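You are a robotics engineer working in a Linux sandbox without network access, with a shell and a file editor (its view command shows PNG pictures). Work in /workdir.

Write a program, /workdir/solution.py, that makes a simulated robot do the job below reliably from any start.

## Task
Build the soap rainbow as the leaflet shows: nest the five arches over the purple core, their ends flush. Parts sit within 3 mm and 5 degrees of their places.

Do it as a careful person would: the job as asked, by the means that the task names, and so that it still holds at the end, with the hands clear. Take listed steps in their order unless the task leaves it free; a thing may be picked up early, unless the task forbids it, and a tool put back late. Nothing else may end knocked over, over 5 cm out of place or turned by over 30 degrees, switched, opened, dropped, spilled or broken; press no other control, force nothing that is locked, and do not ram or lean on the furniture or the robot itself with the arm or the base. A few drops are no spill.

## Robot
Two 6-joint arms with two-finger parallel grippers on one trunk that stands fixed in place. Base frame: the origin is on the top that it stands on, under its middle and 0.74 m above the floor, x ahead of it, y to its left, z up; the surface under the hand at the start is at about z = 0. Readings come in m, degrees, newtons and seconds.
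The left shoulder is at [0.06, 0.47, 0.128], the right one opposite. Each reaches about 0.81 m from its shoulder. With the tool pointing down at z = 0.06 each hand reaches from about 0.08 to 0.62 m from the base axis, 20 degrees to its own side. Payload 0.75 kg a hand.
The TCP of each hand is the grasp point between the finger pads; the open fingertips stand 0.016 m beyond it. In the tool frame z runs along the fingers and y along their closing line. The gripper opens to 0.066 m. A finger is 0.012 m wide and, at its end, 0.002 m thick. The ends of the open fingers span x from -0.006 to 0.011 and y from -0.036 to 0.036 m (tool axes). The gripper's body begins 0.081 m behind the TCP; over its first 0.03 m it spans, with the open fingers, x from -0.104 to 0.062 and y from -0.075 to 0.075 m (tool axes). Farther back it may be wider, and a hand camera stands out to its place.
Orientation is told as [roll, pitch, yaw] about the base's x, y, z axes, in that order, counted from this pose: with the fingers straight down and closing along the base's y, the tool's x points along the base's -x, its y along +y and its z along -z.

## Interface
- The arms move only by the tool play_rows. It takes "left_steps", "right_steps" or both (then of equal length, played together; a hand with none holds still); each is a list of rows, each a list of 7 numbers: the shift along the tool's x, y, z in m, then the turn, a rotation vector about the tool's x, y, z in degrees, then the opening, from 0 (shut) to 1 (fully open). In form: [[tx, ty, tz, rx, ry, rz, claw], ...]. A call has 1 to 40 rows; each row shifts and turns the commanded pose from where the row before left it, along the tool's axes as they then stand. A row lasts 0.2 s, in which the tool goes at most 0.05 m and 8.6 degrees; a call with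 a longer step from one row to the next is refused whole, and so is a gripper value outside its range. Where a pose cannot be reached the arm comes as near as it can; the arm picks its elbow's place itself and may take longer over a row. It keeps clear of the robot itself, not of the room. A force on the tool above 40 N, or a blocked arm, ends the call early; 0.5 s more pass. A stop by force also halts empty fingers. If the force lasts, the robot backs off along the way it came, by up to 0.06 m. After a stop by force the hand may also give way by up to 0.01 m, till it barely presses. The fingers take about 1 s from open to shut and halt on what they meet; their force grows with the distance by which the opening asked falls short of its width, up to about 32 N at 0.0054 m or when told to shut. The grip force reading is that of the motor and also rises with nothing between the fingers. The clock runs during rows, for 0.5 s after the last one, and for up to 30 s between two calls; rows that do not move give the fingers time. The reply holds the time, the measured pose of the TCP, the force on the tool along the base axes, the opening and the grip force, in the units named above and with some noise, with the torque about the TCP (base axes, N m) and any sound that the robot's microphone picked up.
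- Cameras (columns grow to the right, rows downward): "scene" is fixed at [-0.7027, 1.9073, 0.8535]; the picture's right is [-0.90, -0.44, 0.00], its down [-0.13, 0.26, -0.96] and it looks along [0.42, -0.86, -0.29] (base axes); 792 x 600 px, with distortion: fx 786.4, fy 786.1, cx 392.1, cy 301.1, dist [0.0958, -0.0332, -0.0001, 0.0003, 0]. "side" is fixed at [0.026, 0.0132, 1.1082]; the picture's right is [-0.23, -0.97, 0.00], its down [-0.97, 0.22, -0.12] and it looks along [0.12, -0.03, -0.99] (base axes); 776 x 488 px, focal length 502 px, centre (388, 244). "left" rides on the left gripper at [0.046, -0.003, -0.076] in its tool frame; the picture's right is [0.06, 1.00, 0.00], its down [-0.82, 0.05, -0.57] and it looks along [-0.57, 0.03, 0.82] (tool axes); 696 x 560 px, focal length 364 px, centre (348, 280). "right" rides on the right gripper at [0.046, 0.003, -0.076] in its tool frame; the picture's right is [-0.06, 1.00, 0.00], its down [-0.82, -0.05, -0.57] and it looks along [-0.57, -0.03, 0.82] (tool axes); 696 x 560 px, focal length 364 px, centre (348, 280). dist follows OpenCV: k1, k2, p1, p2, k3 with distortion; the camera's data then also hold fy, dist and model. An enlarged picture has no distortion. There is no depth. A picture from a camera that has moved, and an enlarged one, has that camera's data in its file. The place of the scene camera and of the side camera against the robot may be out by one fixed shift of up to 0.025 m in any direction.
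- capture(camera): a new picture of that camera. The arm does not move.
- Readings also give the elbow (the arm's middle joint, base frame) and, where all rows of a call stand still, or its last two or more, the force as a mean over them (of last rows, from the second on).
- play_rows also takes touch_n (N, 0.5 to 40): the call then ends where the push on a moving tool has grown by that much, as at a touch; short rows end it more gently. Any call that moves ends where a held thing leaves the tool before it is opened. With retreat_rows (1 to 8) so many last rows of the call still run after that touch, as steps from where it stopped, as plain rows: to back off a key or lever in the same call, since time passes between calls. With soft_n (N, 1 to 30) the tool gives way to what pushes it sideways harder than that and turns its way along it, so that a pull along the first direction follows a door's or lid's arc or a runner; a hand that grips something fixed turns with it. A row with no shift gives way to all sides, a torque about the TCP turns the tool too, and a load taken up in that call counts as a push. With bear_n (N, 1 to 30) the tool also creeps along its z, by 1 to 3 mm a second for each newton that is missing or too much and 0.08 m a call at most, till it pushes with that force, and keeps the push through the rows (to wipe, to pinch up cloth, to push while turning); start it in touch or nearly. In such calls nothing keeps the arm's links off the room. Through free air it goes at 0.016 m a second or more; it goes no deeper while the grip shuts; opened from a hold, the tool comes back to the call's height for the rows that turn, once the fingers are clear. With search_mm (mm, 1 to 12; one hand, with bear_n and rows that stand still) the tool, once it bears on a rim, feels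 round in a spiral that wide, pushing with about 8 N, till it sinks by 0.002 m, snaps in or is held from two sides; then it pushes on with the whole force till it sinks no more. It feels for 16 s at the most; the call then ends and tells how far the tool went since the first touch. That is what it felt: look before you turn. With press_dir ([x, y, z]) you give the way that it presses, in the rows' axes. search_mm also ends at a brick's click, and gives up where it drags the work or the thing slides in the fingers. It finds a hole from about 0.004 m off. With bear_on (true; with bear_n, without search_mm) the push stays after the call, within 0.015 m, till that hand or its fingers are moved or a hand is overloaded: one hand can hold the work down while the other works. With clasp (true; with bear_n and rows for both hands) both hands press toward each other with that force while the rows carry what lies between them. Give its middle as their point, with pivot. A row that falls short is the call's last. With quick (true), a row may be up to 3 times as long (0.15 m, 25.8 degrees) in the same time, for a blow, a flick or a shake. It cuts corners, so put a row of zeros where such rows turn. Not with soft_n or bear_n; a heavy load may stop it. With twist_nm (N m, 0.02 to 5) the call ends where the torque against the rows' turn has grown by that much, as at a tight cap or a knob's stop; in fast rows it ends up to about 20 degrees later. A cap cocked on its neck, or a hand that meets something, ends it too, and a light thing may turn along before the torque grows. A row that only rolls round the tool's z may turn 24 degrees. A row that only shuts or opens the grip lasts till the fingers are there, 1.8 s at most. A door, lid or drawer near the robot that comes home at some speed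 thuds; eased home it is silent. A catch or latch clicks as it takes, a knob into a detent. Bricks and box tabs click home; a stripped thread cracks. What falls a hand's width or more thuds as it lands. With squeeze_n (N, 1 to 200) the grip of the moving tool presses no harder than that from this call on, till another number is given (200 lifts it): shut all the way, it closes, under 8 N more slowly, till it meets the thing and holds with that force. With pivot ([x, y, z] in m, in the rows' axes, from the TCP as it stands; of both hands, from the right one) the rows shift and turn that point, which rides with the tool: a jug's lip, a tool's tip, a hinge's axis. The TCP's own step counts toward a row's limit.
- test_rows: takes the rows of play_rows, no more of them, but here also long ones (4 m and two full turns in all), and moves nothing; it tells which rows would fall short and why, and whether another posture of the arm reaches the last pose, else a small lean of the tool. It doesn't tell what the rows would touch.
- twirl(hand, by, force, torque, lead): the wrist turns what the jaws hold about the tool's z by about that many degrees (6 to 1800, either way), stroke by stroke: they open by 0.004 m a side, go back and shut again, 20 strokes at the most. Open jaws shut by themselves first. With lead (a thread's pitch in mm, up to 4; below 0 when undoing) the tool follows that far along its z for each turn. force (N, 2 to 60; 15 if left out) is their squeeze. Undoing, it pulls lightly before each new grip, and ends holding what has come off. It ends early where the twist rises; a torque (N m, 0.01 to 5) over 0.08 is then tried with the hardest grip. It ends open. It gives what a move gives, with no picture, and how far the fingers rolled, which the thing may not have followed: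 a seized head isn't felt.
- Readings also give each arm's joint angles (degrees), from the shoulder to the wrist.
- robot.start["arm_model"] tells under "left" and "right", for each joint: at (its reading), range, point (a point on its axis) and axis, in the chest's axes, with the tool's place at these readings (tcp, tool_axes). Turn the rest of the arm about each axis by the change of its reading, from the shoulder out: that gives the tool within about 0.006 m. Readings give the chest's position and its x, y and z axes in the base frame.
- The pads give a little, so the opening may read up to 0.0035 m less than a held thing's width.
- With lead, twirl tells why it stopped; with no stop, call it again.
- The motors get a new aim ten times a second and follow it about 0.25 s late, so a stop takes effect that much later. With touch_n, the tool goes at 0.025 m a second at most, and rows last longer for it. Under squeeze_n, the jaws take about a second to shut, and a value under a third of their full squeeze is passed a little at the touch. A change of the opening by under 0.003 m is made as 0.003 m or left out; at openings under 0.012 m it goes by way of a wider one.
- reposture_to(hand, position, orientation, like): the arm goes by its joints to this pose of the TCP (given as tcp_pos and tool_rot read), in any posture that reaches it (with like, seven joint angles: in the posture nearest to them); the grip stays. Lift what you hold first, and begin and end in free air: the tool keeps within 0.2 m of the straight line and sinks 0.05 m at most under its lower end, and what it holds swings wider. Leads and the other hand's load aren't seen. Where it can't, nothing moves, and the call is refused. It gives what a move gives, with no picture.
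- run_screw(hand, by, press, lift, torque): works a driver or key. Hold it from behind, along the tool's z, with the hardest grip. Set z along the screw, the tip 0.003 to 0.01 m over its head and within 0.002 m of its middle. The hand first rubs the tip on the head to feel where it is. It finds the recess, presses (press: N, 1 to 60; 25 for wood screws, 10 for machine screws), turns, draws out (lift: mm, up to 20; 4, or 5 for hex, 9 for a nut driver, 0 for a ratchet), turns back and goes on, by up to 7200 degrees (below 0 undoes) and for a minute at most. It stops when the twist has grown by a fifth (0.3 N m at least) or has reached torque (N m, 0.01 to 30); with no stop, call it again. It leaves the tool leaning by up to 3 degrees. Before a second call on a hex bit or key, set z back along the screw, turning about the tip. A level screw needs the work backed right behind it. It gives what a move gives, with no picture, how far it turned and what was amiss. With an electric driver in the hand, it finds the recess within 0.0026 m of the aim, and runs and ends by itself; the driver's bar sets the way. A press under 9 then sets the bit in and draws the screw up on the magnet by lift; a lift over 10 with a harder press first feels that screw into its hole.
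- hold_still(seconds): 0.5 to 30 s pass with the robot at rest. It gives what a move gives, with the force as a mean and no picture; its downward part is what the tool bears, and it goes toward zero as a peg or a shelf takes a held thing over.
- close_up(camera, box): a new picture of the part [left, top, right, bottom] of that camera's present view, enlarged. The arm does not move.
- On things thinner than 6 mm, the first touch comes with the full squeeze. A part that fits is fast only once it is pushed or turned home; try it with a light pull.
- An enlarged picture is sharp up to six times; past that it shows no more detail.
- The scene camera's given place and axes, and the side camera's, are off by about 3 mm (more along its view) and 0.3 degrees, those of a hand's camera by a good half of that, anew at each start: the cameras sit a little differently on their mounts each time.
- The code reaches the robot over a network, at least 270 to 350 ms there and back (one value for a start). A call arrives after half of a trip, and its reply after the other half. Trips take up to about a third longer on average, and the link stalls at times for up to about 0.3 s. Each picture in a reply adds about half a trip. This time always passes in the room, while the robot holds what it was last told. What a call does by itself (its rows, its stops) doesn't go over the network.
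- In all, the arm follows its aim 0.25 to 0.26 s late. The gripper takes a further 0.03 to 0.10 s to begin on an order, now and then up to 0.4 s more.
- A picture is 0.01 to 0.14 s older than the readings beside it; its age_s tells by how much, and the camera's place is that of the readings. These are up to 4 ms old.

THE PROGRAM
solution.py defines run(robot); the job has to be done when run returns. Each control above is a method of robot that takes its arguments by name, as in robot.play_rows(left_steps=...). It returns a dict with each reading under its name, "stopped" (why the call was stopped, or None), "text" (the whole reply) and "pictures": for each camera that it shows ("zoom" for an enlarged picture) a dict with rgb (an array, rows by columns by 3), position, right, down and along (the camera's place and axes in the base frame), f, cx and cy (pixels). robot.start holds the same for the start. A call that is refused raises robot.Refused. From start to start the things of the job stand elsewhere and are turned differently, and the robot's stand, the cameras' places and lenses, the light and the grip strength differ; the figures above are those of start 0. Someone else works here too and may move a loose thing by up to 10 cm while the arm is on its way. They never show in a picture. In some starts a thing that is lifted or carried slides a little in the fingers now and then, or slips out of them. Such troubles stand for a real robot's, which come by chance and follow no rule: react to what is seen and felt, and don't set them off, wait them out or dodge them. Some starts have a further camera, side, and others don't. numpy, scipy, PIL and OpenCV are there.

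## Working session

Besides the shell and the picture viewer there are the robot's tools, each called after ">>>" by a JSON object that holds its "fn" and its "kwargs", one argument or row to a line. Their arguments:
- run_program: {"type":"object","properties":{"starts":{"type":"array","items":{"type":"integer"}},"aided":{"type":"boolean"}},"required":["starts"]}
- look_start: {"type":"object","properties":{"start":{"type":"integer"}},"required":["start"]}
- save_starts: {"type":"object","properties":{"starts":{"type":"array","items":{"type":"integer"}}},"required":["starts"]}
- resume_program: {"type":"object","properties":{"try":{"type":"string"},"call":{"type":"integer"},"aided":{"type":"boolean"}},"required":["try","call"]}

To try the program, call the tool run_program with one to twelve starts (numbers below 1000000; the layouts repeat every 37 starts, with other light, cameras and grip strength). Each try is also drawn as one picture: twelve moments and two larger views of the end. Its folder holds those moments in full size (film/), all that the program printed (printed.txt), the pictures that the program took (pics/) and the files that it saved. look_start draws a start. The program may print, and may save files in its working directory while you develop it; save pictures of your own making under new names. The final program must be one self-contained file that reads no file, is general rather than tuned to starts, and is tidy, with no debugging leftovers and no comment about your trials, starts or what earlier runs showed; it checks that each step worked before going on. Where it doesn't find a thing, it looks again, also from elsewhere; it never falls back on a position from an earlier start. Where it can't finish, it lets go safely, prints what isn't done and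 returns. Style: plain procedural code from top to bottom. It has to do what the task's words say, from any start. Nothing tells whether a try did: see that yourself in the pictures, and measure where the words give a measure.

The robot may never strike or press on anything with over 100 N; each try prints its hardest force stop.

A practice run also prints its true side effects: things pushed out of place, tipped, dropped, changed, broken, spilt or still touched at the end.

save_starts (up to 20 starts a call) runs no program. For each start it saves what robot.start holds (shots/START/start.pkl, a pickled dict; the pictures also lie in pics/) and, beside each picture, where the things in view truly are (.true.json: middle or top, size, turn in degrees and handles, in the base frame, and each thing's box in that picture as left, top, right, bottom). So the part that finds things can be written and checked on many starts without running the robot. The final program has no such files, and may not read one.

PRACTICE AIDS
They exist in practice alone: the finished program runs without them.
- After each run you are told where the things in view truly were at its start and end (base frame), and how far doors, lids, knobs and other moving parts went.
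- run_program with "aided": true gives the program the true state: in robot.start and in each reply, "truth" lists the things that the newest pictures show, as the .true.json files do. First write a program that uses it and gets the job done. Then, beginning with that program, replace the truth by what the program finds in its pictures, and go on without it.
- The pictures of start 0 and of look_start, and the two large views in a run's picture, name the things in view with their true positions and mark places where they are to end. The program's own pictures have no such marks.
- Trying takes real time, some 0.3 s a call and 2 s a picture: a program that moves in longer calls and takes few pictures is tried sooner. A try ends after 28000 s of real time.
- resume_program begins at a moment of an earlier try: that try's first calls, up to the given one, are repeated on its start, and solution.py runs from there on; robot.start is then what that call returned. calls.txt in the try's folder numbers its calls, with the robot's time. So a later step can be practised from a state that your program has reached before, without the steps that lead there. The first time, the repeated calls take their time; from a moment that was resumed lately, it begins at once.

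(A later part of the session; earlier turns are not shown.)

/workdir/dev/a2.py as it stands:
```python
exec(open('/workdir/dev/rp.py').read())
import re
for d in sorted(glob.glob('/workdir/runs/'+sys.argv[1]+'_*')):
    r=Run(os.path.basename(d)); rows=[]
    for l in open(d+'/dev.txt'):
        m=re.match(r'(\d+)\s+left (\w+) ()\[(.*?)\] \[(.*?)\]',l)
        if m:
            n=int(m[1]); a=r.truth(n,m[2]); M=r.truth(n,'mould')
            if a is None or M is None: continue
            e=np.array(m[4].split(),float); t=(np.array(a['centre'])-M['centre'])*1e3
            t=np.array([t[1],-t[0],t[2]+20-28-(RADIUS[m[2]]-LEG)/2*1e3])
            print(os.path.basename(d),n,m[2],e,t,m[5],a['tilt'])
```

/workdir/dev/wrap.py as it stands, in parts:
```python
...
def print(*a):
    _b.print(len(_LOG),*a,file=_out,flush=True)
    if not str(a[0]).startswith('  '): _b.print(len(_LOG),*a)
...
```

```bash
cd /workdir && sed -n 1,45p runs/016_start11/dev.txt | cut -c1-200; echo; grep -v '   nest\|  held' runs/016_start12/dev.txt | cut -c1-190 | sed -n 1,140p
```

```text
12   mould [240.1, -96.3, 26.3] [-0.0, 0.0, 89.9] skew [-0.7, 1.7, 2.1] mount [2.5, -0.0, -4.2]
26   survey {'blue': [353.0, -82.0], 'green': [367.0, 39.0], 'yellow': [298.0, -236.0], 'orange': [330.0, -354.0], 'red': [256.0, 76.0]} leaflet [1000.0, 420.0, 426.0, 431.0, 436.0, 485.0]
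27   grip blue ('nest', 1, 'lean', [0.0, 0.0, 2.0], 'd', [-0.0, -0.0, 1.0], 'close', [0.0, 1.0, 0.0], 1.0)
29   again blue ([353.0, -83.0, 11.0], 'yaw1 up[0.05, 0.0, 1.0]') ([0.353, -0.085, 0.013], -178.0, 0)
33   again blue ([352.0, -83.0, 13.0], 'yaw2 up[-0.01, -0.01, 1.0]') ([0.353, -0.085, 0.013], -178.0, 0)
35   again blue ([352.0, -83.0, 12.0], 'yaw2 up[-0.02, -0.01, 1.0]') ([0.353, -0.085, 0.013], -178.0, 0)
37   held blue ([0.9, 0.4, -0.1], [0.3, 0.1, -0.1]) 0.0445 ([0.353, -0.085, 0.013], -178.0, 0)
42   held blue ([-0.3, 0.1, -0.0], [0.0, 6.5, 0.4]) 0.0445 ([0.242, -0.099, 0.059], -90.0, 1)
42    nest blue h 27.0 [ 0.9 -2.3 26.3] [-0.3  6.5  0.1]
44   held blue ([-0.3, 0.0, -0.1], [0.2, -4.9, -0.2]) 0.0445 ([0.241, -0.101, 0.049], -90.0, 5)
44    nest blue h 16.0 [-0.2 -1.  15.5] [-0.2 -4.9 -0.4]
46   held blue ([-0.0, 0.0, 0.0], [0.2, -0.2, 0.1]) 0.0445 ([0.241, -0.1, 0.05], -90.0, 0)
46    nest blue h 16.0 [ 0.  -1.  16.8] [ 0.4 -0.3  0.2]
49   held blue ([0.0, -0.0, -0.0], [-0.1, 0.1, -0.1]) 0.0445 ([0.24, -0.101, 0.049], -90.0, 0)
49    nest blue h 16.0 [-0.2  0.1 15.8] [-0.1  0.3  0. ]
51   held blue ([-0.4, 0.0, 0.0], [-0.1, 0.6, -0.0]) 0.0445 ([0.24, -0.099, 0.036], -90.0, 1)
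51    nest blue h -1.0 [0.8 0.3 2. ] [-0.1  0.4 -0. ]
54   again blue ([240.0, -96.0, 32.0], 'yaw90 up[0.01, -0.0, 1.0]') ([0.24, -0.1, 0.033], -90.0, 0)
54    left blue [0.3 0.4 0. ] [-0.2 -0.5 -0.1]
55   grip green ('move', 38, 'lean', [8.0, -1.0, 170.0], 'd', [-0.0, -0.14, 0.99], 'close', [-0.0, -1.0, -0.1], 1.0)
57   again green ([363.0, 41.0, 15.0], 'yaw-10 up[-0.04, -0.0, 1.0]') ([0.365, 0.036, 0.017], -10.0, 0)
62   again green None ([0.429, 0.109, 0.017], -16.0, 0)
64 The green arch is not where it should be; looking for it.
73   any green ([426.0, 115.0, 14.0], 'yaw-15 up[-0.01, 0.03, 1.0]') ([0.429, 0.109, 0.017], -16.0, 0)
73   grip green None
73 The green arch is not where it should be; looking for it.
82   any green ([425.0, 116.0, 16.0], 'yaw-16 up[-0.07, 0.01, 1.0]') ([0.429, 0.109, 0.017], -16.0, 0)
82   grip green None
82 The green arch is not where it should be; looking for it.
91   any green ([424.0, 116.0, 16.0], 'yaw165 up[0.02, -0.01, 1.0]') ([0.429, 0.109, 0.017], -16.0, 0)
91   grip green None
91 The green arch is not where it should be; looking for it.
100   any green ([424.0, 116.0, 16.0], 'yaw-16 up[-0.06, 0.01, 1.0]') ([0.429, 0.109, 0.017], -16.0, 0)
100   grip green None
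100 The green arch is not where it should be; looking for it.
109   any green ([424.0, 116.0, 16.0], 'yaw164 up[0.06, -0.0, 1.0]') ([0.429, 0.109, 0.017], -16.0, 0)
109   grip green None
109 The green arch is not where it should be; looking for it.
118   any green ([424.0, 116.0, 16.0], 'yaw164 up[0.06, -0.01, 1.0]') ([0.429, 0.109, 0.017], -16.0, 0)
118   grip green None
118 The green arch is not where it should be; looking for it.
127   any green ([424.0, 116.0, 16.0], 'yaw164 up[0.04, -0.02, 1.0]') ([0.429, 0.109, 0.017], -16.0, 0)
127   grip green None
127 The green arch is not where it should be; looking for it.
136   any green ([424.0, 116.0, 16.0], 'yaw164 up[0.04, -0.02, 1.0]') ([0.429, 0.109, 0.017], -16.0, 0)

11   mould [241.7, -140.2, 26.7] [-0.0, 0.0, 90.6] skew [-0.6, 4.5, -1.7] mount [1.5, -0.6, -1.9]
25   survey {'blue': [100.0, -29.0], 'green': [393.0, 24.0], 'yellow': [151.0, -302.0], 'orange': [374.0, -109.0], 'red': [108.0, -136.0]} leaflet [464.0, 465.0, 455.0, 467.0, 464.0, 436.0]
26   grip blue ('move', 66, 'lean', [4.0, 30.0, 173.0], 'd', [-0.0, -0.5, 0.87], 'close', [-1.0, 0.0, 0.0], 0.82)
28   again blue ([95.0, -34.0, 2.0], 'yaw84 up[-0.01, 0.01, 1.0]') ([0.098, -0.04, 0.013], 85.0, 0)
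32   again blue ([95.0, -34.0, 3.0], 'yaw85 up[-0.0, 0.0, 1.0]') ([0.098, -0.04, 0.013], 85.0, 0)
34   again blue ([94.0, -34.0, 4.0], 'yaw85 up[-0.0, 0.0, 1.0]') ([0.098, -0.04, 0.013], 85.0, 0)
37   spot blue (19, [260.0, -0.0, 8.0], 'yaw90 up[0.0, 0.0, 1.0]', [1.0, 30.0, 179.0])
46   grip blue ('nest', 1, 'lean', [0.0, 0.0, 90.0], 'd', [-0.0, -0.0, 1.0], 'close', [0.0, 1.0, 0.0], 1.0)
48   again blue ([265.0, 4.0, 12.0], 'yaw90 up[0.02, -0.01, 1.0]') ([0.267, -0.006, 0.013], 90.0, 0)
53   again blue ([264.0, 5.0, 12.0], 'yaw91 up[0.02, 0.0, 1.0]') ([0.267, -0.006, 0.013], 90.0, 0)
56   again blue ([264.0, 4.0, 12.0], 'yaw91 up[0.02, 0.0, 1.0]') ([0.267, -0.006, 0.013], 90.0, 0)
59   again blue ([264.0, 4.0, 12.0], 'yaw91 up[0.03, 0.0, 1.0]') ([0.267, -0.006, 0.013], 90.0, 0)
62 move cut short: stopped in row 6 (right hand): the held thing left the tool; the commanded pose is now the measured one
64 The blue arch is not where it should be; looking for it.
73   any blue ([264.0, -6.0, 3.0], 'yaw93 up[0.0, 0.0, 1.0]') ([0.268, -0.008, 0.013], 93.0, 0)
74   grip blue ('nest', 3, 'lean', [0.0, 0.0, -87.0], 'd', [-0.0, -0.0, 1.0], 'close', [-0.0, -1.0, 0.0], 1.0)
76   again blue ([268.0, 3.0, 12.0], 'yaw92 up[-0.01, -0.0, 1.0]') ([0.268, -0.008, 0.013], 93.0, 0)
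80   again blue ([266.0, 4.0, 12.0], 'yaw93 up[-0.01, 0.0, 1.0]') ([0.268, -0.008, 0.013], 93.0, 0)
83   again blue ([266.0, 5.0, 12.0], 'yaw94 up[-0.0, -0.0, 1.0]') ([0.268, -0.008, 0.013], 93.0, 0)
106 move cut short: stopped in row 14 (right hand): the held thing left the tool; the commanded pose is now the measured one
108 The blue arch is not where it should be; looking for it.
117   any blue ([240.0, -145.0, 29.0], 'yaw76 up[-0.86, -0.14, 0.5]') ([0.242, -0.151, 0.036], -91.0, 7)
117   grip blue None
117 The blue arch is not where it should be; looking for it.
126   any blue ([239.0, -151.0, 26.0], 'yaw-91 up[0.05, 0.11, 0.99]') ([0.242, -0.151, 0.036], -91.0, 7)
127   grip blue ('nest', 14, 'lean', [-0.0, -0.0, 89.0], 'd', [-0.0, -0.0, 1.0], 'close', [-0.0, -1.0, 0.0], 1.0)
129   again blue ([244.0, -144.0, 36.0], 'yaw-89 up[-0.03, 0.08, 1.0]') ([0.242, -0.151, 0.036], -91.0, 7)
132   again blue ([242.0, -141.0, 37.0], 'yaw-89 up[-0.03, 0.1, 0.99]') ([0.242, -0.151, 0.036], -91.0, 7)
134   again blue ([241.0, -140.0, 36.0], 'yaw-89 up[-0.03, 0.1, 0.99]') ([0.242, -0.151, 0.036], -91.0, 7)
136   again blue ([241.0, -140.0, 37.0], 'yaw-89 up[-0.03, 0.1, 0.99]') ([0.242, -0.151, 0.036], -91.0, 7)
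164   again blue ([245.0, -141.0, 36.0], 'yaw91 up[0.01, -0.1, 0.99]') ([0.244, -0.151, 0.036], -90.0, 7)
164    left blue [ 0.4 -3.5  2.8] [-6.  -0.3  0.2]
165   grip blue ('nest', 14, 'lean', [1.0, -6.0, 91.0], 'd', [-0.0, -0.0, 1.0], 'close', [0.0, 1.0, 0.0], 1.0)
167   again blue ([245.0, -140.0, 37.0], 'yaw91 up[0.03, -0.09, 1.0]') ([0.244, -0.151, 0.036], -90.0, 7)
170   again blue ([244.0, -140.0, 37.0], 'yaw92 up[0.02, -0.1, 0.99]') ([0.244, -0.151, 0.036], -90.0, 7)
172   again blue ([243.0, -139.0, 37.0], 'yaw92 up[0.02, -0.1, 0.99]') ([0.244, -0.151, 0.036], -90.0, 7)
198   again blue ([242.0, -142.0, 33.0], 'yaw91 up[0.02, 0.0, 1.0]') ([0.241, -0.151, 0.033], -90.0, 0)
198    left blue [-0.2  0.3  0.3] [-0.3 -0.7 -0.2]
199   grip green ('nest', 14, 'lean', [8.0, -2.0, -74.0], 'd', [-0.12, 0.07, 0.99], 'close', [-0.0, -1.0, 0.1], 1.0)
201   again green ([388.0, 29.0, 14.0], 'yaw107 up[-0.01, -0.0, 1.0]') ([0.389, 0.021, 0.017], -72.0, 0)
206   again green ([387.0, 31.0, 15.0], 'yaw107 up[-0.02, -0.0, 1.0]') ([0.389, 0.021, 0.017], -72.0, 0)
208   again green ([386.0, 32.0, 15.0], 'yaw107 up[-0.02, 0.0, 1.0]') ([0.389, 0.021, 0.017], -72.0, 0)
246   again green ([244.0, -143.0, 35.0], 'yaw91 up[-0.0, -0.0, 1.0]') ([0.242, -0.151, 0.037], 90.0, 0)
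246    left green [-0.1 -0.8  0.7] [-0.1 -0.  -0. ]
247   grip yellow ('nest', 5, 'lean', [-6.0, 4.0, 58.0], 'd', [0.12, -0.0, 0.99], 'close', [0.0, 1.0, 0.0], 1.0)
249   again yellow ([152.0, -293.0, 20.0], 'yaw60 up[-0.0, -0.01, 1.0]') ([0.147, -0.299, 0.02], -121.0, 0)
253   again yellow ([150.0, -291.0, 20.0], 'yaw61 up[-0.0, 0.01, 1.0]') ([0.147, -0.299, 0.02], -121.0, 0)
255   again yellow ([149.0, -291.0, 19.0], 'yaw61 up[-0.01, 0.01, 1.0]') ([0.147, -0.299, 0.02], -121.0, 0)
257   again yellow ([150.0, -290.0, 19.0], 'yaw61 up[-0.0, 0.01, 1.0]') ([0.147, -0.299, 0.02], -121.0, 0)
269 move cut short: stopped in row 15 (right hand): the held thing left the tool; the commanded pose is now the measured one
271 The yellow arch is not where it should be; looking for it.
280   any yellow ([240.0, -148.0, 34.0], 'yaw90 up[0.0, 0.0, 1.0]') ([0.241, -0.152, 0.04], -90.0, 0)
281   grip yellow ('nest', 15, 'lean', [0.0, 0.0, 90.0], 'd', [-0.0, -0.0, 1.0], 'close', [0.0, 1.0, 0.0], 1.0)
283   again yellow ([243.0, -144.0, 39.0], 'yaw91 up[0.0, 0.0, 1.0]') ([0.241, -0.152, 0.04], -90.0, 0)
287   again yellow ([242.0, -143.0, 40.0], 'yaw91 up[0.01, 0.0, 1.0]') ([0.241, -0.152, 0.04], -90.0, 0)
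289   again yellow ([241.0, -143.0, 40.0], 'yaw92 up[-0.0, 0.0, 1.0]') ([0.241, -0.152, 0.04], -90.0, 0)
291   again yellow ([242.0, -143.0, 40.0], 'yaw92 up[-0.01, 0.01, 1.0]') ([0.241, -0.152, 0.04], -90.0, 0)
293   again yellow ([241.0, -143.0, 40.0], 'yaw92 up[-0.0, 0.01, 1.0]') ([0.241, -0.152, 0.04], -90.0, 0)
331   again yellow ([243.0, -144.0, 42.0], 'yaw93 up[0.02, 0.12, 0.99]') ([0.242, -0.151, 0.042], -88.0, 6)
331    left yellow [-0.2  1.   3.7] [ 6.5 -0.6  1.8]
332   grip yellow ('nest', 10, 'lean', [0.0, 11.0, 93.0], 'd', [-0.0, -0.07, 1.0], 'close', [0.0, 1.0, 0.1], 1.0)
334   again yellow ([245.0, -148.0, 39.0], 'yaw92 up[0.01, 0.11, 0.99]') ([0.242, -0.151, 0.042], -88.0, 6)
337   again yellow ([244.0, -146.0, 39.0], 'yaw93 up[0.0, 0.11, 0.99]') ([0.242, -0.151, 0.042], -88.0, 6)
339   again yellow ([243.0, -145.0, 39.0], 'yaw93 up[-0.0, 0.11, 0.99]') ([0.242, -0.151, 0.042], -88.0, 6)
369   again yellow ([242.0, -143.0, 42.0], 'yaw92 up[0.01, 0.11, 0.99]') ([0.241, -0.15, 0.042], -89.0, 6)
369    left yellow [0.9 1.5 3.6] [ 6.5 -0.5  0.8]
370   grip yellow ('nest', 10, 'lean', [0.0, 11.0, 92.0], 'd', [-0.0, -0.07, 1.0], 'close', [0.0, 1.0, 0.1], 1.0)
372   again yellow ([244.0, -147.0, 39.0], 'yaw91 up[0.01, 0.11, 0.99]') ([0.241, -0.15, 0.042], -89.0, 6)
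375   again yellow ([243.0, -145.0, 39.0], 'yaw92 up[-0.0, 0.11, 0.99]') ([0.241, -0.15, 0.042], -89.0, 6)
377   again yellow ([242.0, -144.0, 39.0], 'yaw92 up[0.0, 0.11, 0.99]') ([0.241, -0.15, 0.042], -89.0, 6)
379   again yellow ([242.0, -144.0, 39.0], 'yaw92 up[-0.01, 0.11, 0.99]') ([0.241, -0.15, 0.042], -89.0, 6)
400   again yellow ([243.0, -143.0, 41.0], 'yaw91 up[0.01, 0.1, 0.99]') ([0.241, -0.15, 0.042], -90.0, 6)
400    left yellow [0.9 1.3 3.2] [ 5.6 -0.2 -0.1]
401   grip yellow ('nest', 4, 'lean', [0.0, 6.0, 91.0], 'd', [-0.0, -0.0, 1.0], 'close', [0.0, 1.0, 0.0], 1.0)
403   again yellow ([244.0, -145.0, 41.0], 'yaw90 up[0.01, 0.09, 1.0]') ([0.241, -0.15, 0.042], -90.0, 6)
406   again yellow ([242.0, -143.0, 41.0], 'yaw91 up[0.0, 0.1, 1.0]') ([0.241, -0.15, 0.042], -90.0, 6)
408   again yellow ([242.0, -142.0, 41.0], 'yaw91 up[-0.0, 0.1, 0.99]') ([0.241, -0.15, 0.042], -90.0, 6)
440   again yellow ([242.0, -142.0, 42.0], 'yaw91 up[-0.0, -0.09, 1.0]') ([0.241, -0.15, 0.042], -90.0, 6)
440    left yellow [ 0.8 -0.8  3.2] [-5.4  0.4  0.2]
441   grip yellow ('nest', 4, 'lean', [0.0, -5.0, 91.0], 'd', [-0.0, -0.0, 1.0], 'close', [0.0, 1.0, 0.0], 1.0)
443   again yellow ([243.0, -140.0, 43.0], 'yaw91 up[0.0, -0.1, 1.0]') ([0.241, -0.15, 0.042], -90.0, 6)
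447   again yellow ([241.0, -139.0, 44.0], 'yaw91 up[-0.0, -0.09, 1.0]') ([0.241, -0.15, 0.042], -90.0, 6)
449   again yellow ([240.0, -139.0, 43.0], 'yaw92 up[-0.0, -0.09, 1.0]') ([0.241, -0.15, 0.042], -90.0, 6)
481   again yellow ([242.0, -142.0, 42.0], 'yaw91 up[0.0, -0.1, 1.0]') ([0.241, -0.15, 0.042], -90.0, 6)
481    left yellow [ 0.7 -0.9  3.1] [-5.7  0.2  0.1]
482   grip yellow ('nest', 4, 'lean', [0.0, -5.0, 91.0], 'd', [-0.0, -0.0, 1.0], 'close', [0.0, 1.0, 0.0], 1.0)
484   again yellow ([243.0, -140.0, 43.0], 'yaw90 up[0.0, -0.1, 1.0]') ([0.241, -0.15, 0.042], -90.0, 6)
488   again yellow ([241.0, -139.0, 44.0], 'yaw91 up[0.0, -0.09, 1.0]') ([0.241, -0.15, 0.042], -90.0, 6)
490   again yellow ([240.0, -138.0, 43.0], 'yaw91 up[-0.01, -0.09, 1.0]') ([0.241, -0.15, 0.042], -90.0, 6)
516   again yellow ([242.0, -143.0, 42.0], 'yaw91 up[0.01, -0.09, 1.0]') ([0.241, -0.151, 0.042], -90.0, 6)
516    left yellow [-0.1 -0.9  3. ] [-5.7 -0.3  0.2]
517   grip yellow ('nest', 4, 'lean', [0.0, -5.0, 91.0], 'd', [-0.0, -0.0, 1.0], 'close', [0.0, 1.0, 0.0], 1.0)
519   again yellow ([243.0, -141.0, 43.0], 'yaw91 up[0.0, -0.1, 1.0]') ([0.241, -0.151, 0.042], -90.0, 6)
522   again yellow ([241.0, -140.0, 43.0], 'yaw91 up[0.01, -0.09, 1.0]') ([0.241, -0.151, 0.042], -90.0, 6)
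524   again yellow ([240.0, -139.0, 43.0], 'yaw92 up[-0.0, -0.09, 1.0]') ([0.241, -0.151, 0.042], -90.0, 6)
526   again yellow ([240.0, -140.0, 43.0], 'yaw92 up[-0.0, -0.09, 1.0]') ([0.241, -0.151, 0.042], -90.0, 6)
541 move cut short: stopped in row 10 (right hand): the held thing left the tool; the commanded pose is now the measured one
543 The yellow arch is not where it should be; looking for it.
552   any yellow ([238.0, -149.0, 33.0], 'yaw89 up[0.0, 0.0, 1.0]') ([0.24, -0.152, 0.04], -90.0, 0)
553   grip yellow ('nest', 16, 'lean', [0.0, 0.0, -91.0], 'd', [-0.0, -0.0, 1.0], 'close', [-0.0, -1.0, 0.0], 1.0)
555   again yellow ([243.0, -143.0, 40.0], 'yaw91 up[-0.03, -0.0, 1.0]') ([0.24, -0.152, 0.04], -90.0, 0)
559   again yellow ([241.0, -143.0, 40.0], 'yaw91 up[-0.05, 0.03, 1.0]') ([0.24, -0.152, 0.04], -90.0, 0)
561   again yellow ([241.0, -141.0, 39.0], 'yaw92 up[0.01, -0.0, 1.0]') ([0.24, -0.152, 0.04], -90.0, 0)
564   again yellow ([240.0, -141.0, 40.0], 'yaw92 up[0.0, 0.0, 1.0]') ([0.24, -0.152, 0.04], -90.0, 0)
567   again yellow ([240.0, -141.0, 40.0], 'yaw92 up[0.0, -0.0, 1.0]') ([0.24, -0.152, 0.04], -90.0, 0)
594   again yellow ([243.0, -143.0, 40.0], 'yaw90 up[0.02, 0.0, 1.0]') ([0.242, -0.152, 0.04], 89.0, 0)
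594    left yellow [-1.  -0.6  0.8] [ 0.1 -0.7 -0.6]
595   grip orange ('nest', 0, 'lean', [0.0, 0.0, 108.0], 'd', [-0.0, -0.0, 1.0], 'close', [0.0, 1.0, 0.0], 1.0)
597   again orange ([370.0, -106.0, 23.0], 'yaw108 up[-0.01, 0.0, 1.0]') ([0.368, -0.11, 0.024], 109.0, 0)
600   again orange ([369.0, -103.0, 23.0], 'yaw109 up[-0.01, 0.01, 1.0]') ([0.368, -0.11, 0.024], 109.0, 0)
604   again orange ([368.0, -102.0, 23.0], 'yaw110 up[-0.02, 0.01, 1.0]') ([0.368, -0.11, 0.024], 109.0, 0)
606   again orange ([368.0, -102.0, 23.0], 'yaw110 up[-0.02, 0.01, 1.0]') ([0.368, -0.11, 0.024], 109.0, 0)
608   again orange ([369.0, -102.0, 23.0], 'yaw110 up[-0.03, 0.01, 1.0]') ([0.368, -0.11, 0.024], 109.0, 0)
625   again orange ([243.0, -144.0, 43.0], 'yaw91 up[0.04, -0.0, 1.0]') ([0.242, -0.153, 0.044], 90.0, 0)
625    left orange [-0.3 -0.6  1.2] [-0.3 -2.1 -0.2]
626   grip red ('move', 57, 'lean', [-20.0, 21.0, 58.0], 'd', [0.46, -0.14, 0.87], 'close', [0.1, 1.0, 0.1], 1.0)
628   again red ([104.0, -134.0, 19.0], 'yaw61 up[-0.0, -0.01, 1.0]') ([0.104, -0.143, 0.027], 61.0, 0)
629   grip red ('move', 62, 'lean', [-26.0, 24.0, 58.0], 'd', [0.57, -0.14, 0.81], 'close', [0.1, 1.0, 0.1], 1.0)
631   again red ([103.0, -134.0, 18.0], 'yaw60 up[0.0, -0.0, 1.0]') ([0.104, -0.143, 0.027], 61.0, 0)
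634   again red ([104.0, -135.0, 19.0], 'yaw61 up[-0.0, -0.01, 1.0]') ([0.104, -0.143, 0.027], 61.0, 0)
636   again red ([105.0, -136.0, 19.0], 'yaw62 up[0.0, 0.0, 1.0]') ([0.104, -0.143, 0.027], 61.0, 0)
639   spot red (7, [260.0, -3.0, 8.0], 'yaw0 up[0.0, 0.0, 1.0]', [8.0, 35.0, -3.0])
647   grip red ('nest', 0, 'lean', [0.0, 0.0, 0.0], 'd', [-0.0, -0.0, 1.0], 'close', [0.0, 1.0, 0.0], 1.0)
649   again red ([262.0, 2.0, 26.0], 'yaw-2 up[-0.0, -0.0, 1.0]') ([0.263, -0.009, 0.027], -1.0, 0)
654   again red ([261.0, 2.0, 26.0], 'yaw-1 up[-0.0, -0.0, 1.0]') ([0.263, -0.009, 0.027], -1.0, 0)
656   again red ([261.0, 2.0, 26.0], 'yaw-1 up[-0.02, -0.0, 1.0]') ([0.263, -0.009, 0.027], -1.0, 0)
681   again red ([243.0, -143.0, 47.0], 'yaw91 up[-0.0, 0.01, 1.0]') ([0.242, -0.151, 0.047], 90.0, 0)
681    left red [-0.8 -0.5  1. ] [ 0.2  0.  -0. ]
681 The rainbow is built.
682   cpu 57.926616528
```

View /workdir/runs/016_start11/film.png

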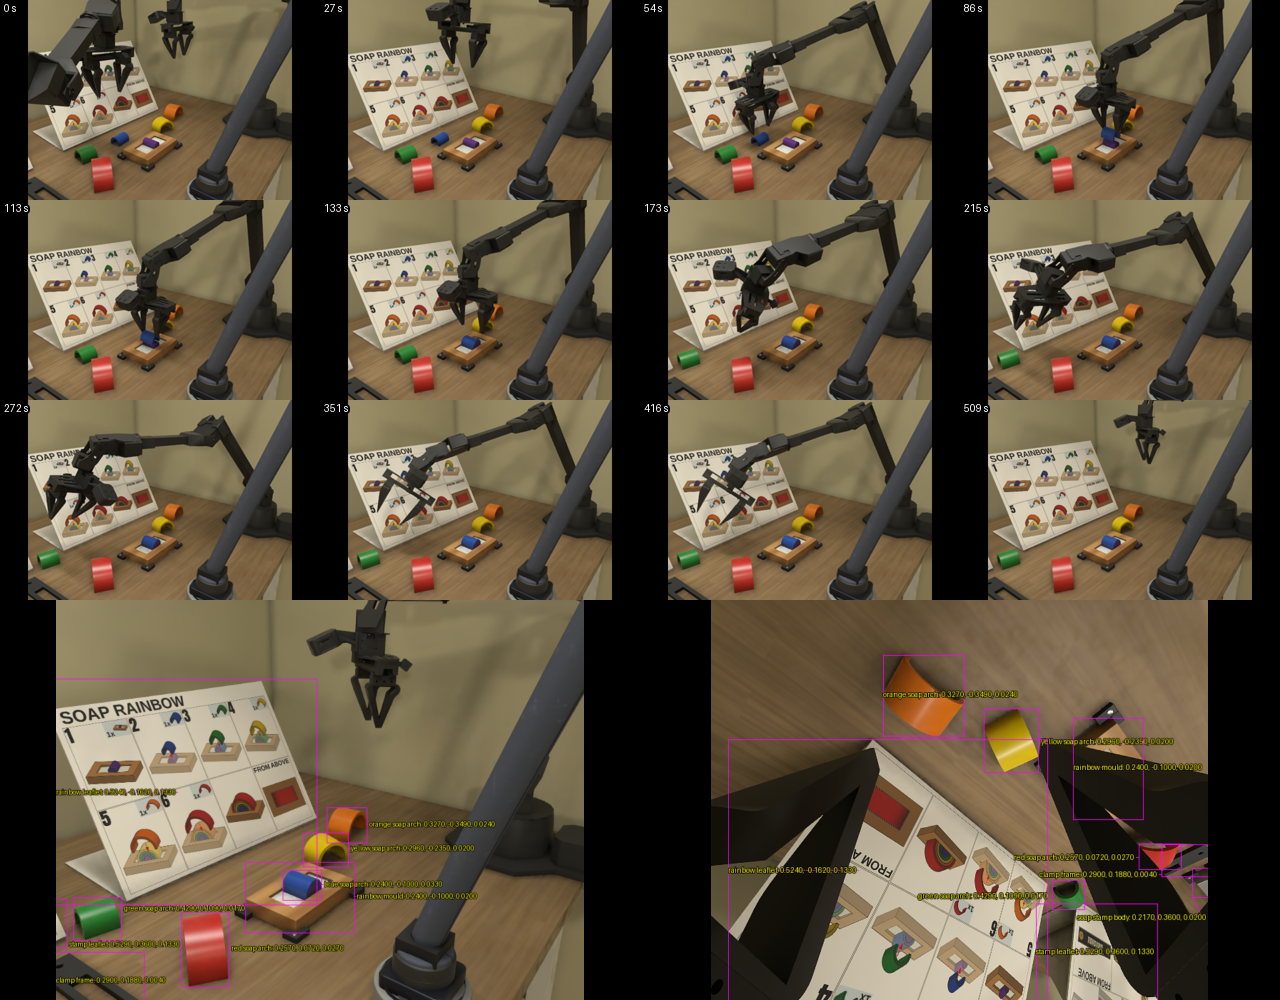

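```bash
cd /workdir && awk '$1>=83 && $1<=106 || $1>=293 && $1<=400' runs/016_start12/dev.txt | grep -v again | cut -c1-150; cat dev/rp.py | head -60
```

```text
85   held blue ([0.8, -2.3, -0.1], [0.1, -0.0, -0.2]) 0.0446 ([0.27, -0.007, 0.013], 93.0, 0)
89   held blue ([0.5, -0.1, -4.2], [-0.1, -1.3, -0.1]) 0.0446 ([0.241, -0.152, 0.055], -91.0, 2)
89    nest blue h 27.0 [-1.4 -1.2 22. ] [-0.2 -1.1 -0.7]
92   held blue ([0.0, 0.0, -0.0], [-0.1, 0.1, -0.0]) 0.0446 ([0.24, -0.152, 0.049], -90.0, 1)
92    nest blue h 16.0 [-2.2 -0.3 15.9] [-0.1  0.1  0. ]
94   held blue ([-0.0, 0.0, 0.0], [-0.0, -0.1, 0.0]) 0.0446 ([0.242, -0.151, 0.049], -90.0, 1)
94    nest blue h 16.0 [-1.1 -1.8 15.7] [-0.1 -0.2  0.2]
96   held blue ([0.4, -0.0, -2.1], [0.1, -1.8, 0.0]) 0.0446 ([0.242, -0.15, 0.048], -90.0, 3)
96    nest blue h 16.0 [ 0.  -2.2 14.8] [-0.2 -2.2 -0.1]
98   held blue ([0.0, -0.0, -0.0], [-0.3, -0.0, -0.1]) 0.0446 ([0.24, -0.153, 0.049], -90.0, 1)
98    nest blue h 16.0 [-2.6 -0.3 15.6] [-0.4  0.2 -0.1]
101   held blue ([0.0, 0.0, 0.0], [0.1, 0.1, 0.1]) 0.0446 ([0.241, -0.151, 0.05], -90.0, 1)
101    nest blue h 16.0 [-1.2 -1.  16.5] [0.  0.1 0.5]
103   held blue ([0.0, -0.0, -0.0], [-0.0, -0.0, -0.0]) 0.0446 ([0.241, -0.152, 0.049], -90.0, 1)
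103    nest blue h 16.0 [-1.4 -0.7 16.1] [-0.   0.  -0.2]
105   held blue ([-0.5, -0.1, 0.6], [-0.5, 0.4, 0.1]) 0.0446 ([0.243, -0.15, 0.038], -90.0, 1)
105    nest blue h -1.0 [ 0.1 -3.1  4.6] [-1.1 -0.2  0.1]
106 move cut short: stopped in row 14 (right hand): the held thing left the tool; the commanded pose is now the measured one
295   held yellow ([-0.8, -1.8, 0.1], [0.2, -0.0, 0.2]) 0.0446 ([0.242, -0.152, 0.04], -90.0, 0)
299   held yellow ([0.3, -0.1, -0.2], [-0.4, 1.9, -0.1]) 0.0446 ([0.242, -0.151, 0.08], -90.0, 1)
299    nest yellow h 41.0 [ 0.3 -0.8 40.9] [-0.5  1.6  0.3]
302   held yellow ([-0.1, -0.0, 0.1], [-0.1, -0.7, 0.0]) 0.0446 ([0.242, -0.152, 0.056], -90.0, 3)
302    nest yellow h 16.0 [-0.1 -1.5 16.1] [-0.2 -1.3 -0.5]
304   held yellow ([-0.0, -0.0, 0.0], [-0.1, -0.1, -0.0]) 0.0446 ([0.242, -0.153, 0.056], -90.0, 2)
304    nest yellow h 16.0 [-1.  -0.8 16.2] [-0.1 -0.3  0. ]
308   held yellow ([0.2, 0.1, -2.8], [0.2, -0.2, 0.1]) 0.0445 ([0.241, -0.153, 0.053], -90.0, 2)
308    nest yellow h 16.0 [-1.3 -0.3 12.8] [ 0.3 -0.2 -0.1]
310   held yellow ([-1.1, -0.2, 0.3], [-0.4, 1.2, -0.0]) 0.0445 ([0.243, -0.151, 0.045], -90.0, 1)
310    nest yellow h -1.0 [ 0.  -2.4  4.7] [-0.8  0.7 -0.4]
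314   held yellow ([0.2, -0.1, -0.1], [-0.2, 0.2, 0.0]) 0.0445 ([0.243, -0.152, 0.056], -90.0, 1)
314    nest yellow h 16.0 [-0.2 -1.7 16.3] [-0.1 -0.2  0.2]
316   held yellow ([0.0, 0.0, 0.0], [-0.0, 0.1, 0.0]) 0.0445 ([0.242, -0.153, 0.056], -90.0, 1)
316    nest yellow h 16.0 [-1.3 -0.7 16. ] [0.1 0.  0. ]
318   held yellow ([-1.0, -0.1, 0.3], [-0.2, 1.7, 0.0]) 0.0445 ([0.244, -0.151, 0.045], -90.0, 1)
318    nest yellow h -1.0 [ 0.3 -3.5  4.8] [-0.8  1.  -0. ]
320   held yellow ([0.2, 0.0, -0.2], [0.0, 0.3, 0.1]) 0.0445 ([0.243, -0.151, 0.057], -90.0, 1)
320    nest yellow h 16.0 [ 0.  -1.8 16.8] [-0.2  0.  -0. ]
323   held yellow ([0.0, 0.0, -0.0], [0.0, 0.2, 0.0]) 0.0445 ([0.243, -0.153, 0.056], -90.0, 2)
323    nest yellow h 16.0 [-1.3 -1.8 16.2] [0.1 0.3 0.1]
326   held yellow ([0.0, -0.0, -0.0], [-0.0, 0.0, -0.0]) 0.0445 ([0.242, -0.154, 0.055], -90.0, 2)
326    nest yellow h 16.0 [-2.2 -0.6 14.7] [ 0.1  0.  -0. ]
328   held yellow ([-1.1, -0.2, 0.3], [-0.3, 1.6, 0.0]) 0.0445 ([0.243, -0.152, 0.045], -90.0, 1)
328    nest yellow h -1.0 [-1.2 -2.1  4.7] [-0.7  1.  -0.5]
331    left yellow [-0.2  1.   3.7] [ 6.5 -0.6  1.8]
332   grip yellow ('nest', 10, 'lean', [0.0, 11.0, 93.0], 'd', [-0.0, -0.07, 1.0], 'close', [0.0, 1.0, 0.1], 1.0)
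341   held yellow ([0.6, -0.7, 0.5], [1.5, 0.2, 0.0]) 0.0445 ([0.243, -0.151, 0.043], -88.0, 8)
345   held yellow ([0.1, -0.0, -0.2], [-0.1, 1.3, -0.1]) 0.0445 ([0.242, -0.153, 0.08], -90.0, 0)
345    nest yellow h 41.0 [-1.2 -0.7 40.8] [-0.1  1.   0.2]
347   held yellow ([0.0, 0.1, 0.0], [0.1, 0.4, 0.1]) 0.0445 ([0.242, -0.153, 0.055], -90.0, 1)
347    nest yellow h 16.0 [-1.4 -0.7 14.7] [ 0.2  0.4 -0.2]
349   held yellow ([0.1, -0.0, -0.0], [-0.0, 0.2, -0.0]) 0.0445 ([0.242, -0.153, 0.056], -90.0, 2)
349    nest yellow h 16.0 [-1.3 -0.7 15.8] [-0.1  0.4 -0.1]
352   held yellow ([0.0, -0.0, -0.0], [-0.0, 0.1, -0.0]) 0.0445 ([0.243, -0.153, 0.056], -90.0, 3)
352    nest yellow h 16.0 [-1.5 -1.8 16.5] [-0.2 -0.4 -0. ]
354   held yellow ([-0.0, 0.0, 0.0], [0.1, -0.0, 0.0]) 0.0445 ([0.241, -0.154, 0.055], -90.0, 2)
354    nest yellow h 16.0 [-1.9 -0.3 14.8] [ 0.2  0.1 -0.1]
356   held yellow ([-1.2, 0.0, 0.2], [-0.0, 0.8, 0.2]) 0.0445 ([0.244, -0.15, 0.045], -90.0, 1)
356    nest yellow h -1.0 [ 0.8 -3.3  5.6] [-0.6 -0.4  0.1]
360   held yellow ([0.7, 0.8, -2.1], [1.5, -0.2, -0.2]) 0.0445 ([0.241, -0.152, 0.053], -90.0, 3)
360    nest yellow h 16.0 [ 0.2  0.7 13.4] [ 1.6 -0.1 -0.4]
362   held yellow ([-1.4, -0.2, 0.5], [-0.6, 1.2, -0.0]) 0.0445 ([0.244, -0.152, 0.045], -90.0, 1)
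362    nest yellow h -1.0 [-0.5 -3.2  4.7] [-1.1  0.1 -0.1]
364   held yellow ([0.2, -0.0, -0.1], [-0.0, 0.4, -0.0]) 0.0445 ([0.242, -0.151, 0.055], -90.0, 1)
364    nest yellow h 16.0 [ 0.3 -0.9 15.3] [ 0.1  0.1 -0.1]
366   held yellow ([-0.3, 0.2, 0.2], [0.3, 0.0, 0.0]) 0.0445 ([0.243, -0.15, 0.044], -90.0, 1)
366    nest yellow h -1.0 [ 0.9 -1.6  4.5] [-0.1 -0.7 -0.2]
369    left yellow [0.9 1.5 3.6] [ 6.5 -0.5  0.8]
370   grip yellow ('nest', 10, 'lean', [0.0, 11.0, 92.0], 'd', [-0.0, -0.07, 1.0], 'close', [0.0, 1.0, 0.1], 1.0)
381   held yellow ([-0.5, -1.9, 0.5], [0.6, 0.1, -0.1]) 0.0445 ([0.242, -0.15, 0.043], -89.0, 7)
385   held yellow ([0.2, -0.2, -0.2], [-0.4, 1.0, -0.1]) 0.0445 ([0.242, -0.154, 0.08], -90.0, 0)
385    nest yellow h 41.0 [-2.5 -0.6 40.4] [-0.3  1.5 -0. ]
387   held yellow ([0.1, 0.1, -0.0], [0.2, 0.4, 0.1]) 0.0445 ([0.241, -0.153, 0.056], -90.0, 2)
387    nest yellow h 16.0 [-1.1 -0.5 16.4] [ 0.1 -0.3 -0.1]
389   held yellow ([-1.1, 0.0, 0.1], [0.0, 0.6, 0.1]) 0.0445 ([0.244, -0.151, 0.045], -90.0, 1)
389    nest yellow h -1.0 [-0.2 -3.3  5.3] [-0.6 -0.2 -0.2]
391   held yellow ([0.7, 0.0, -0.1], [0.1, -0.5, -0.0]) 0.0445 ([0.241, -0.152, 0.055], -90.0, 2)
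391    nest yellow h 16.0 [-0.6 -0.5 15.2] [ 0.1 -0.6  0.1]
393   held yellow ([-0.6, 0.0, 0.2], [0.0, -0.1, 0.1]) 0.0445 ([0.244, -0.151, 0.045], -90.0, 1)
393    nest yellow h -1.0 [-0.1 -3.3  5.4] [-0.5 -0.8 -0.1]
395   held yellow ([0.6, 0.0, -0.1], [0.1, -0.0, -0.0]) 0.0445 ([0.241, -0.152, 0.056], -90.0, 1)
395    nest yellow h 16.0 [-1.  -0.5 16.4] [ 0.1  0.2 -0. ]
397   held yellow ([-0.6, 0.1, 0.1], [0.1, 0.5, 0.1]) 0.0445 ([0.244, -0.15, 0.045], -90.0, 1)
397    nest yellow h -1.0 [ 1.1 -2.7  5.5] [-0.5 -0.4 -0.3]
400    left yellow [0.9 1.3 3.2] [ 5.6 -0.2 -0.1]
import pickle,glob,sys,time,os
SRC='/workdir/'+os.environ.get('SRC','src')+'/'
exec(''.join(open(SRC+f).read() for f in sorted(os.listdir(SRC)) if f.endswith('.py')))
np.set_printoptions(linewidth=200,suppress=True,precision=2)
class Run:
    def __init__(s,name):
        s.dir='/workdir/runs/'+name; s.start,s.log=pickle.load(open(s.dir+'/log.pkl','rb'))
        s.caps=[i+1 for i,d in enumerate(s.log) if d['call']=='capture']
        f=sorted(x for x in glob.glob(s.dir+'/pics/*_right.png')+glob.glob(s.dir+'/pics/*_left.png') if not os.path.basename(x).startswith('000'))
        f.sort(key=lambda x:int(os.path.basename(x).split('_')[0]))
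        s.file=dict(zip(s.caps,f))
    def capture(s,camera): return {'pictures':{camera:s.pic}}
    def arm(s,n):
        d=s.log[n-1]; hand=list(d['cams'])[0]
        s.pic=dict(d['cams'][hand],rgb=cv2.imread(s.file[n])[...,::-1].copy())
        rep=next((x for x in s.log[n-1::-1] if hand+'_tcp_pos' in x),s.start)
        return dict(d['arm'],robot=s,hand=hand,reply=rep,claw=1.0,aim=read_pose(rep,hand))
    def view(s,n): return look(s.arm(n))
    def truth(s,n,name):
        for t in s.log[n-1].get('truth',[]):
            if name in t['name'] and ('arch' in t['name'] or 'mould' in t['name']): return t
def img(view): return np.clip(view['rgb']*1.2,0,255).astype(np.uint8)[...,::-1].copy()
def draw(im,view,pose,pts,col=(0,255,255),k=1,off=(0,0),closed=False):
    p=(project(view,pose,pts)-off+.5)*k-.5
    cv2.polylines(im,[np.round(p*16).astype(np.int32)],closed,col,1,cv2.LINE_AA,4)
def crop(view,box,k):
    return cv2.resize(img(view)[box[1]:box[3],box[0]:box[2]],None,fx=k,fy=k,interpolation=cv2.INTER_CUBIC)
def draw_arch(im,view,name,pose,**kw):
    c=arch_corners(name).reshape(2,-1,3)
    for r in c: draw(im,view,pose,r,**kw)
    for i in(0,-1): draw(im,view,pose,c[:,i],**kw)
def tile(ims,cols,name='/workdir/v/s.png'):
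    ims=list(ims)
    while len(ims)%cols: ims.append(ims[0]*0)
    cv2.imwrite(name,np.vstack([np.hstack(ims[i:i+cols]) for i in range(0,len(ims),cols)]))
def label(im,t): cv2.putText(im,str(t),(5,im.shape[0]-8),0,0.6,(0,255,255),2); return im
```

```bash
cd /workdir && cat > dev/press.py <<'E'
import sys,glob,re,numpy as np
for d in sorted(x for a in sys.argv[1:] for x in glob.glob('/workdir/runs/'+a)):
    L=[l for l in open(d+'/dev.txt').read().splitlines() if '   nest' in l]
    out=[];prev=None;n=0
    for l in L:
        m=re.search(r'nest (\w+) h (\S+) \[(.*?)\] \[(.*?)\]',l); h=float(m[2]); s=np.array(m[3].split(),float); n+=1
        if h<0: out.append('%s%d(%.1f,%.1f,%.1f)'%(m[1][0],n,s[0]-prev[0],s[1]-prev[1],s[2])); n=0
        prev=s
    print(d.split('/')[-1],' '.join(out))
E
python3 dev/press.py '015_*' '016_*'; cat dev/calls.py; python3 dev/calls.py 016_start12 383 400
```

```text
015_start0 b8(-1.1,-0.7,2.7) y8(1.1,-0.1,0.3) o4(2.1,0.0,3.2) r6(0.9,-0.7,2.2)
015_start1 b5(0.5,-0.3,2.8) g4(0.8,0.4,2.3) y7(0.0,0.2,2.1) o6(2.1,0.2,2.7) r5(1.6,-0.8,1.5)
015_start2 b3(0.1,0.0,1.3) y3(0.9,0.3,2.3) o4(2.6,-0.7,2.0) r7(-0.1,-0.6,2.9) r7(-0.3,0.9,0.9)
015_start20 b4(-0.3,-0.7,0.1) g5(-0.9,0.0,1.5) y4(0.3,-0.3,0.7) o3(-0.7,0.4,0.0) r3(-1.1,-0.2,0.6)
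015_start26 b3(0.9,-0.5,1.6) g3(0.3,-1.5,2.4) y4(2.0,-0.4,2.1) o4(1.8,-3.7,4.4) o2(0.4,-0.2,2.0) r3(1.2,-1.0,3.0) r4(3.7,-1.3,3.4) r2(1.9,-2.8,4.3) r7(2.1,-0.2,2.1)
015_start3 b10(1.8,-0.8,3.5) g10(2.1,1.6,2.9) y9(2.3,-0.7,2.9) o4(0.8,0.1,2.3) r4(2.8,-0.4,2.1)
015_start6 b4(-0.2,0.6,0.4) g9(2.1,-2.5,5.3) g5(1.3,-0.7,3.1) g2(-0.2,-1.4,4.7) g4(1.0,-2.9,4.4) g3(-1.6,-0.3,0.2) y4(1.1,0.1,1.3) o6(0.5,-0.2,2.1) r6(1.1,0.0,0.6)
015_start7 b6(2.3,0.6,2.5) g3(1.2,-0.6,2.0) y3(1.2,-1.2,1.7) o5(1.3,-1.0,2.8) r5(1.1,-0.2,2.0)
016_start10 b3(1.7,0.6,-0.2) g5(-0.5,-1.5,3.2) g2(0.2,-0.3,1.2) y3(-1.4,0.8,1.1) o3(-1.2,0.9,0.8) r6(2.2,-1.2,2.9)
016_start11 b5(1.0,0.2,2.0)
016_start12 b8(1.5,-2.4,4.6) b6(1.1,-0.7,3.8) b2(0.9,-0.6,3.6) b2(0.5,-3.4,3.4) b8(0.8,0.6,2.0) g7(0.5,-1.0,2.7) g2(-0.9,-1.6,4.7) g2(0.6,-1.4,0.6) y7(1.3,-2.1,4.7) y3(1.6,-2.8,4.8) y4(1.0,-1.5,4.7) y6(2.7,-3.0,5.6) y2(-0.7,-3.9,4.7) y2(0.6,-0.7,4.5) y3(0.9,-2.8,5.3) y2(0.5,-2.8,5.4) y2(2.1,-2.2,5.5) y4(1.0,-0.9,4.3) y2(0.2,-1.3,4.2) y4(1.6,-1.4,4.3) y7(1.2,-0.7,4.2) y2(1.3,-0.9,4.4) y2(0.9,-1.7,4.3) y5(2.5,-1.6,4.4) y2(1.5,-1.4,4.3) y2(1.3,-1.7,4.2) y4(1.4,-1.2,4.2) y9(1.4,-0.8,0.2) o4(-0.3,-0.3,1.1) r8(2.2,-0.6,3.4)
016_start13 b5(-0.2,0.0,0.8) g4(-0.4,0.1,2.4) y3(0.0,-0.2,2.2) o3(-0.9,-0.7,2.0) r5(1.5,-1.0,2.3)
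016_start14 b5(1.3,-0.4,2.3) g10(-0.2,-0.3,3.4) g3(1.5,-0.5,3.5) y5(1.1,-0.6,2.4) o4(1.3,-0.4,1.7) r7(0.8,0.9,2.2)
016_start15 b9(0.2,0.7,-0.2) g5(0.1,0.7,3.6) g4(-0.2,-0.1,1.0) y8(-2.6,0.3,0.7) o23(0.3,1.0,2.2) r10(-0.6,0.3,0.5)
016_start16 b5(0.5,-2.0,4.4) b2(-0.3,-0.5,0.1) g9(-0.2,0.1,-0.3) y8(-1.0,0.4,1.5) o3(-0.1,-0.7,-0.0)
016_start5 b5(2.0,0.0,1.4) g3(-0.8,-0.5,3.6) g11(1.2,-0.4,0.6) y5(0.4,0.3,2.1) o7(-1.1,0.2,0.6) r7(2.2,0.6,2.7)
016_start8 b5(-0.2,0.0,2.3) g3(-0.2,-0.8,-0.3) y3(-0.1,0.2,-0.1) o6(-3.3,0.5,0.5) r5(1.3,0.5,2.3) r5(-1.5,0.6,-0.2)
016_start9 b3(0.5,-0.2,2.4) g3(0.5,-1.1,2.6) g2(0.3,-0.2,2.5) y4(0.6,-0.5,2.6) o5(1.6,-0.8,1.6) r6(3.8,-0.8,3.0) r2(1.1,-0.8,2.9)
exec(open('/workdir/dev/rp.py').read())
r=Run(sys.argv[1])
for n in range(int(sys.argv[2]),int(sys.argv[3])+1):
    d=r.log[n-1]
    if d['call']=='play_rows':
        p=read_pose(d,'right'); rows=np.array(d['kw']['right_steps'])
        print(n,len(rows),(p[1]*1e3).round(1),lean_of('right',p)[0].round(1),'open',d['right_opening'],d['right_finger_force'],'F',d['right_wrist_force'],'room %.3f'%wrist_room('right',p),(d['stopped'] or '')[:60],[l for l in d['text'].splitlines() if not re.match(r'(clock|left_|right_|chest)',l)][:1] if (re:=__import__('re')) and not d['stopped'] else '')
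    elif d['call']=='test_rows': print(n,'test',d['text'][:170])
383 4 [ 244.4 -140.7  114.1] [ 1.3 -0.8 92.8] open 0.0445 17.7 F [2.0, 6.1, 1.6] room 0.107  ["right joints allow a turn about the tool's z of: [200.0, -140.0]"]
384 28 [ 242.7 -143.1  106.2] [ 0.9 -1.2 92.7] open 0.0445 17.1 F [-0.6, -1.4, -0.3] room 0.104  ["right joints allow a turn about the tool's z of: [200.0, -140.0]"]
386 31 [ 242.  -142.3   82.4] [ 2.6 -0.7 93.2] open 0.0445 17.0 F [0.6, 2.6, -0.2] room 0.107  ["right joints allow a turn about the tool's z of: [200.0, -140.0]"]
388 30 [ 243.8 -140.1   71.4] [ 3.2 -1.3 93. ] open 0.0445 17.2 F [-0.1, -2.4, 7.1] room 0.106  ["right joints allow a turn about the tool's z of: [200.0, -140.0]"]
390 30 [ 241.9 -141.6   81.5] [ 2.9 -0.8 93.2] open 0.0445 17.0 F [0.6, -0.1, -1.2] room 0.106  ["right joints allow a turn about the tool's z of: [200.0, -140.0]"]
392 30 [ 243.9 -140.1   71.7] [ 3.1 -1.4 93.1] open 0.0445 17.1 F [1.7, 2.8, 5.0] room 0.106  ["right joints allow a turn about the tool's z of: [200.0, -140.0]"]
394 30 [ 241.9 -141.3   82.4] [ 2.1 -1.  93. ] open 0.0445 16.8 F [-0.3, 0.2, -2.0] room 0.105  ["right joints allow a turn about the tool's z of: [200.0, -140.0]"]
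396 30 [ 243.1 -139.4   71.7] [ 3.2 -1.5 92.9] open 0.0445 17.1 F [1.5, 2.8, 6.4] room 0.104  ["right joints allow a turn about the tool's z of: [200.0, -140.0]"]
398 7 [ 243.5 -139.5   71.7] [ 3.2 -1.6 92.8] open 0.0659 0.1 F [1.6, -1.0, 3.7] room 0.105  ["right joints allow a turn about the tool's z of: [200.0, -140.0]"]
399 7 [ 242.6 -141.3  111.3] [ 2.3 -1.2 92.8] open 0.0659 0.0 F [-0.5, 1.0, -6.2] room 0.105  ["right joints allow a turn about the tool's z of: [200.0, -140.0]"]
```

```bash
cd /workdir && python3 dev/a2.py 016 | tail -20; python3 - <<'E'
import cv2,numpy as np
ims=[cv2.resize(cv2.imread(f'/workdir/shots/{s}/pics/000_left.png'),None,fx=.4,fy=.4) for s in range(12)]
cv2.imwrite('/workdir/v/s.png',np.vstack([np.hstack(ims[i:i+4]) for i in (0,4,8)]))
E
```

```text
016_start16 200 orange [-1.6 -0.9  0.8] [-2.  -1.   0.5] -0.   1.3 -0.  0
016_start16 248 red [-1.  -0.6  0.8] [ 0. -1.  0.] -0.2 -0.2 -0.7 0
016_start5 59 blue [ 0.4 -0.5  0.1] [ 1. -0.  0.]  0.1 -0.6 -0.1 0
016_start5 125 green [-0.7 -0.6  0.1] [-1.  -0.   0.5]  0.2 -0.4  0.4 0
016_start5 183 yellow [-0.7  0.6  0.4] [-1.  1.  0.] -0.  -0.3  0.9 0
016_start5 221 orange [-0.1  3.4  3.3] [0.  2.  2.5] 6.8 1.2 0.7 7
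016_start5 244 orange [-1.8  0.3  0.8] [-2.   1.   0.5] 0.1 0.7 0.2 0
016_start5 281 red [-0.7 -0.6  0.6] [ 0. -0.  0.] 0.2 0.1 0.3 0
016_start8 55 blue [ 0.4  0.9 -0.2] [0. 1. 0.] -0.2 -1.3  0.2 0
016_start8 102 green [0.5 3.  2.9] [1.  2.  2.5]  6.9 -0.4  0.3 7
016_start8 127 green [-0.7  5.9  3.2] [-1.   5.   2.5]  7.  -1.   0.1 7
016_start8 150 green [-0.  -0.  -0.1] [ 0.  -0.   0.5] -0.   0.2 -0.3 0
016_start8 219 yellow [-1.2  0.9  0.4] [-1.  1.  0.] -0.1 -0.9 -0.1 0
016_start8 251 orange [-1.4  1.   0.7] [-1.   1.   0.5] -0.   0.9 -0.1 0
016_start8 312 red [-1.6  0.6  0.5] [-1.  1.  0.]  0.   1.3 -0.2 0
016_start9 69 blue [ 0.3 -0.8 -0.3] [ 0. -1.  0.]  0.3 -1.1  0.3 0
016_start9 105 green [-0.   0.1 -0.4] [ 0.  -0.   0.5]  0.6 -1.5  0.2 0
016_start9 149 yellow [ 1.2 -0.4  0.6] [ 1. -0.  0.] -0.1  0.4  0.7 0
016_start9 181 orange [-0.5  0.4  0.5] [0.  1.  0.5] -0.1  1.8  0.2 0
016_start9 259 red [ 0.5 -0.2  0.2] [ 1. -0.  0.] 0.2 2.  0.1 0
```

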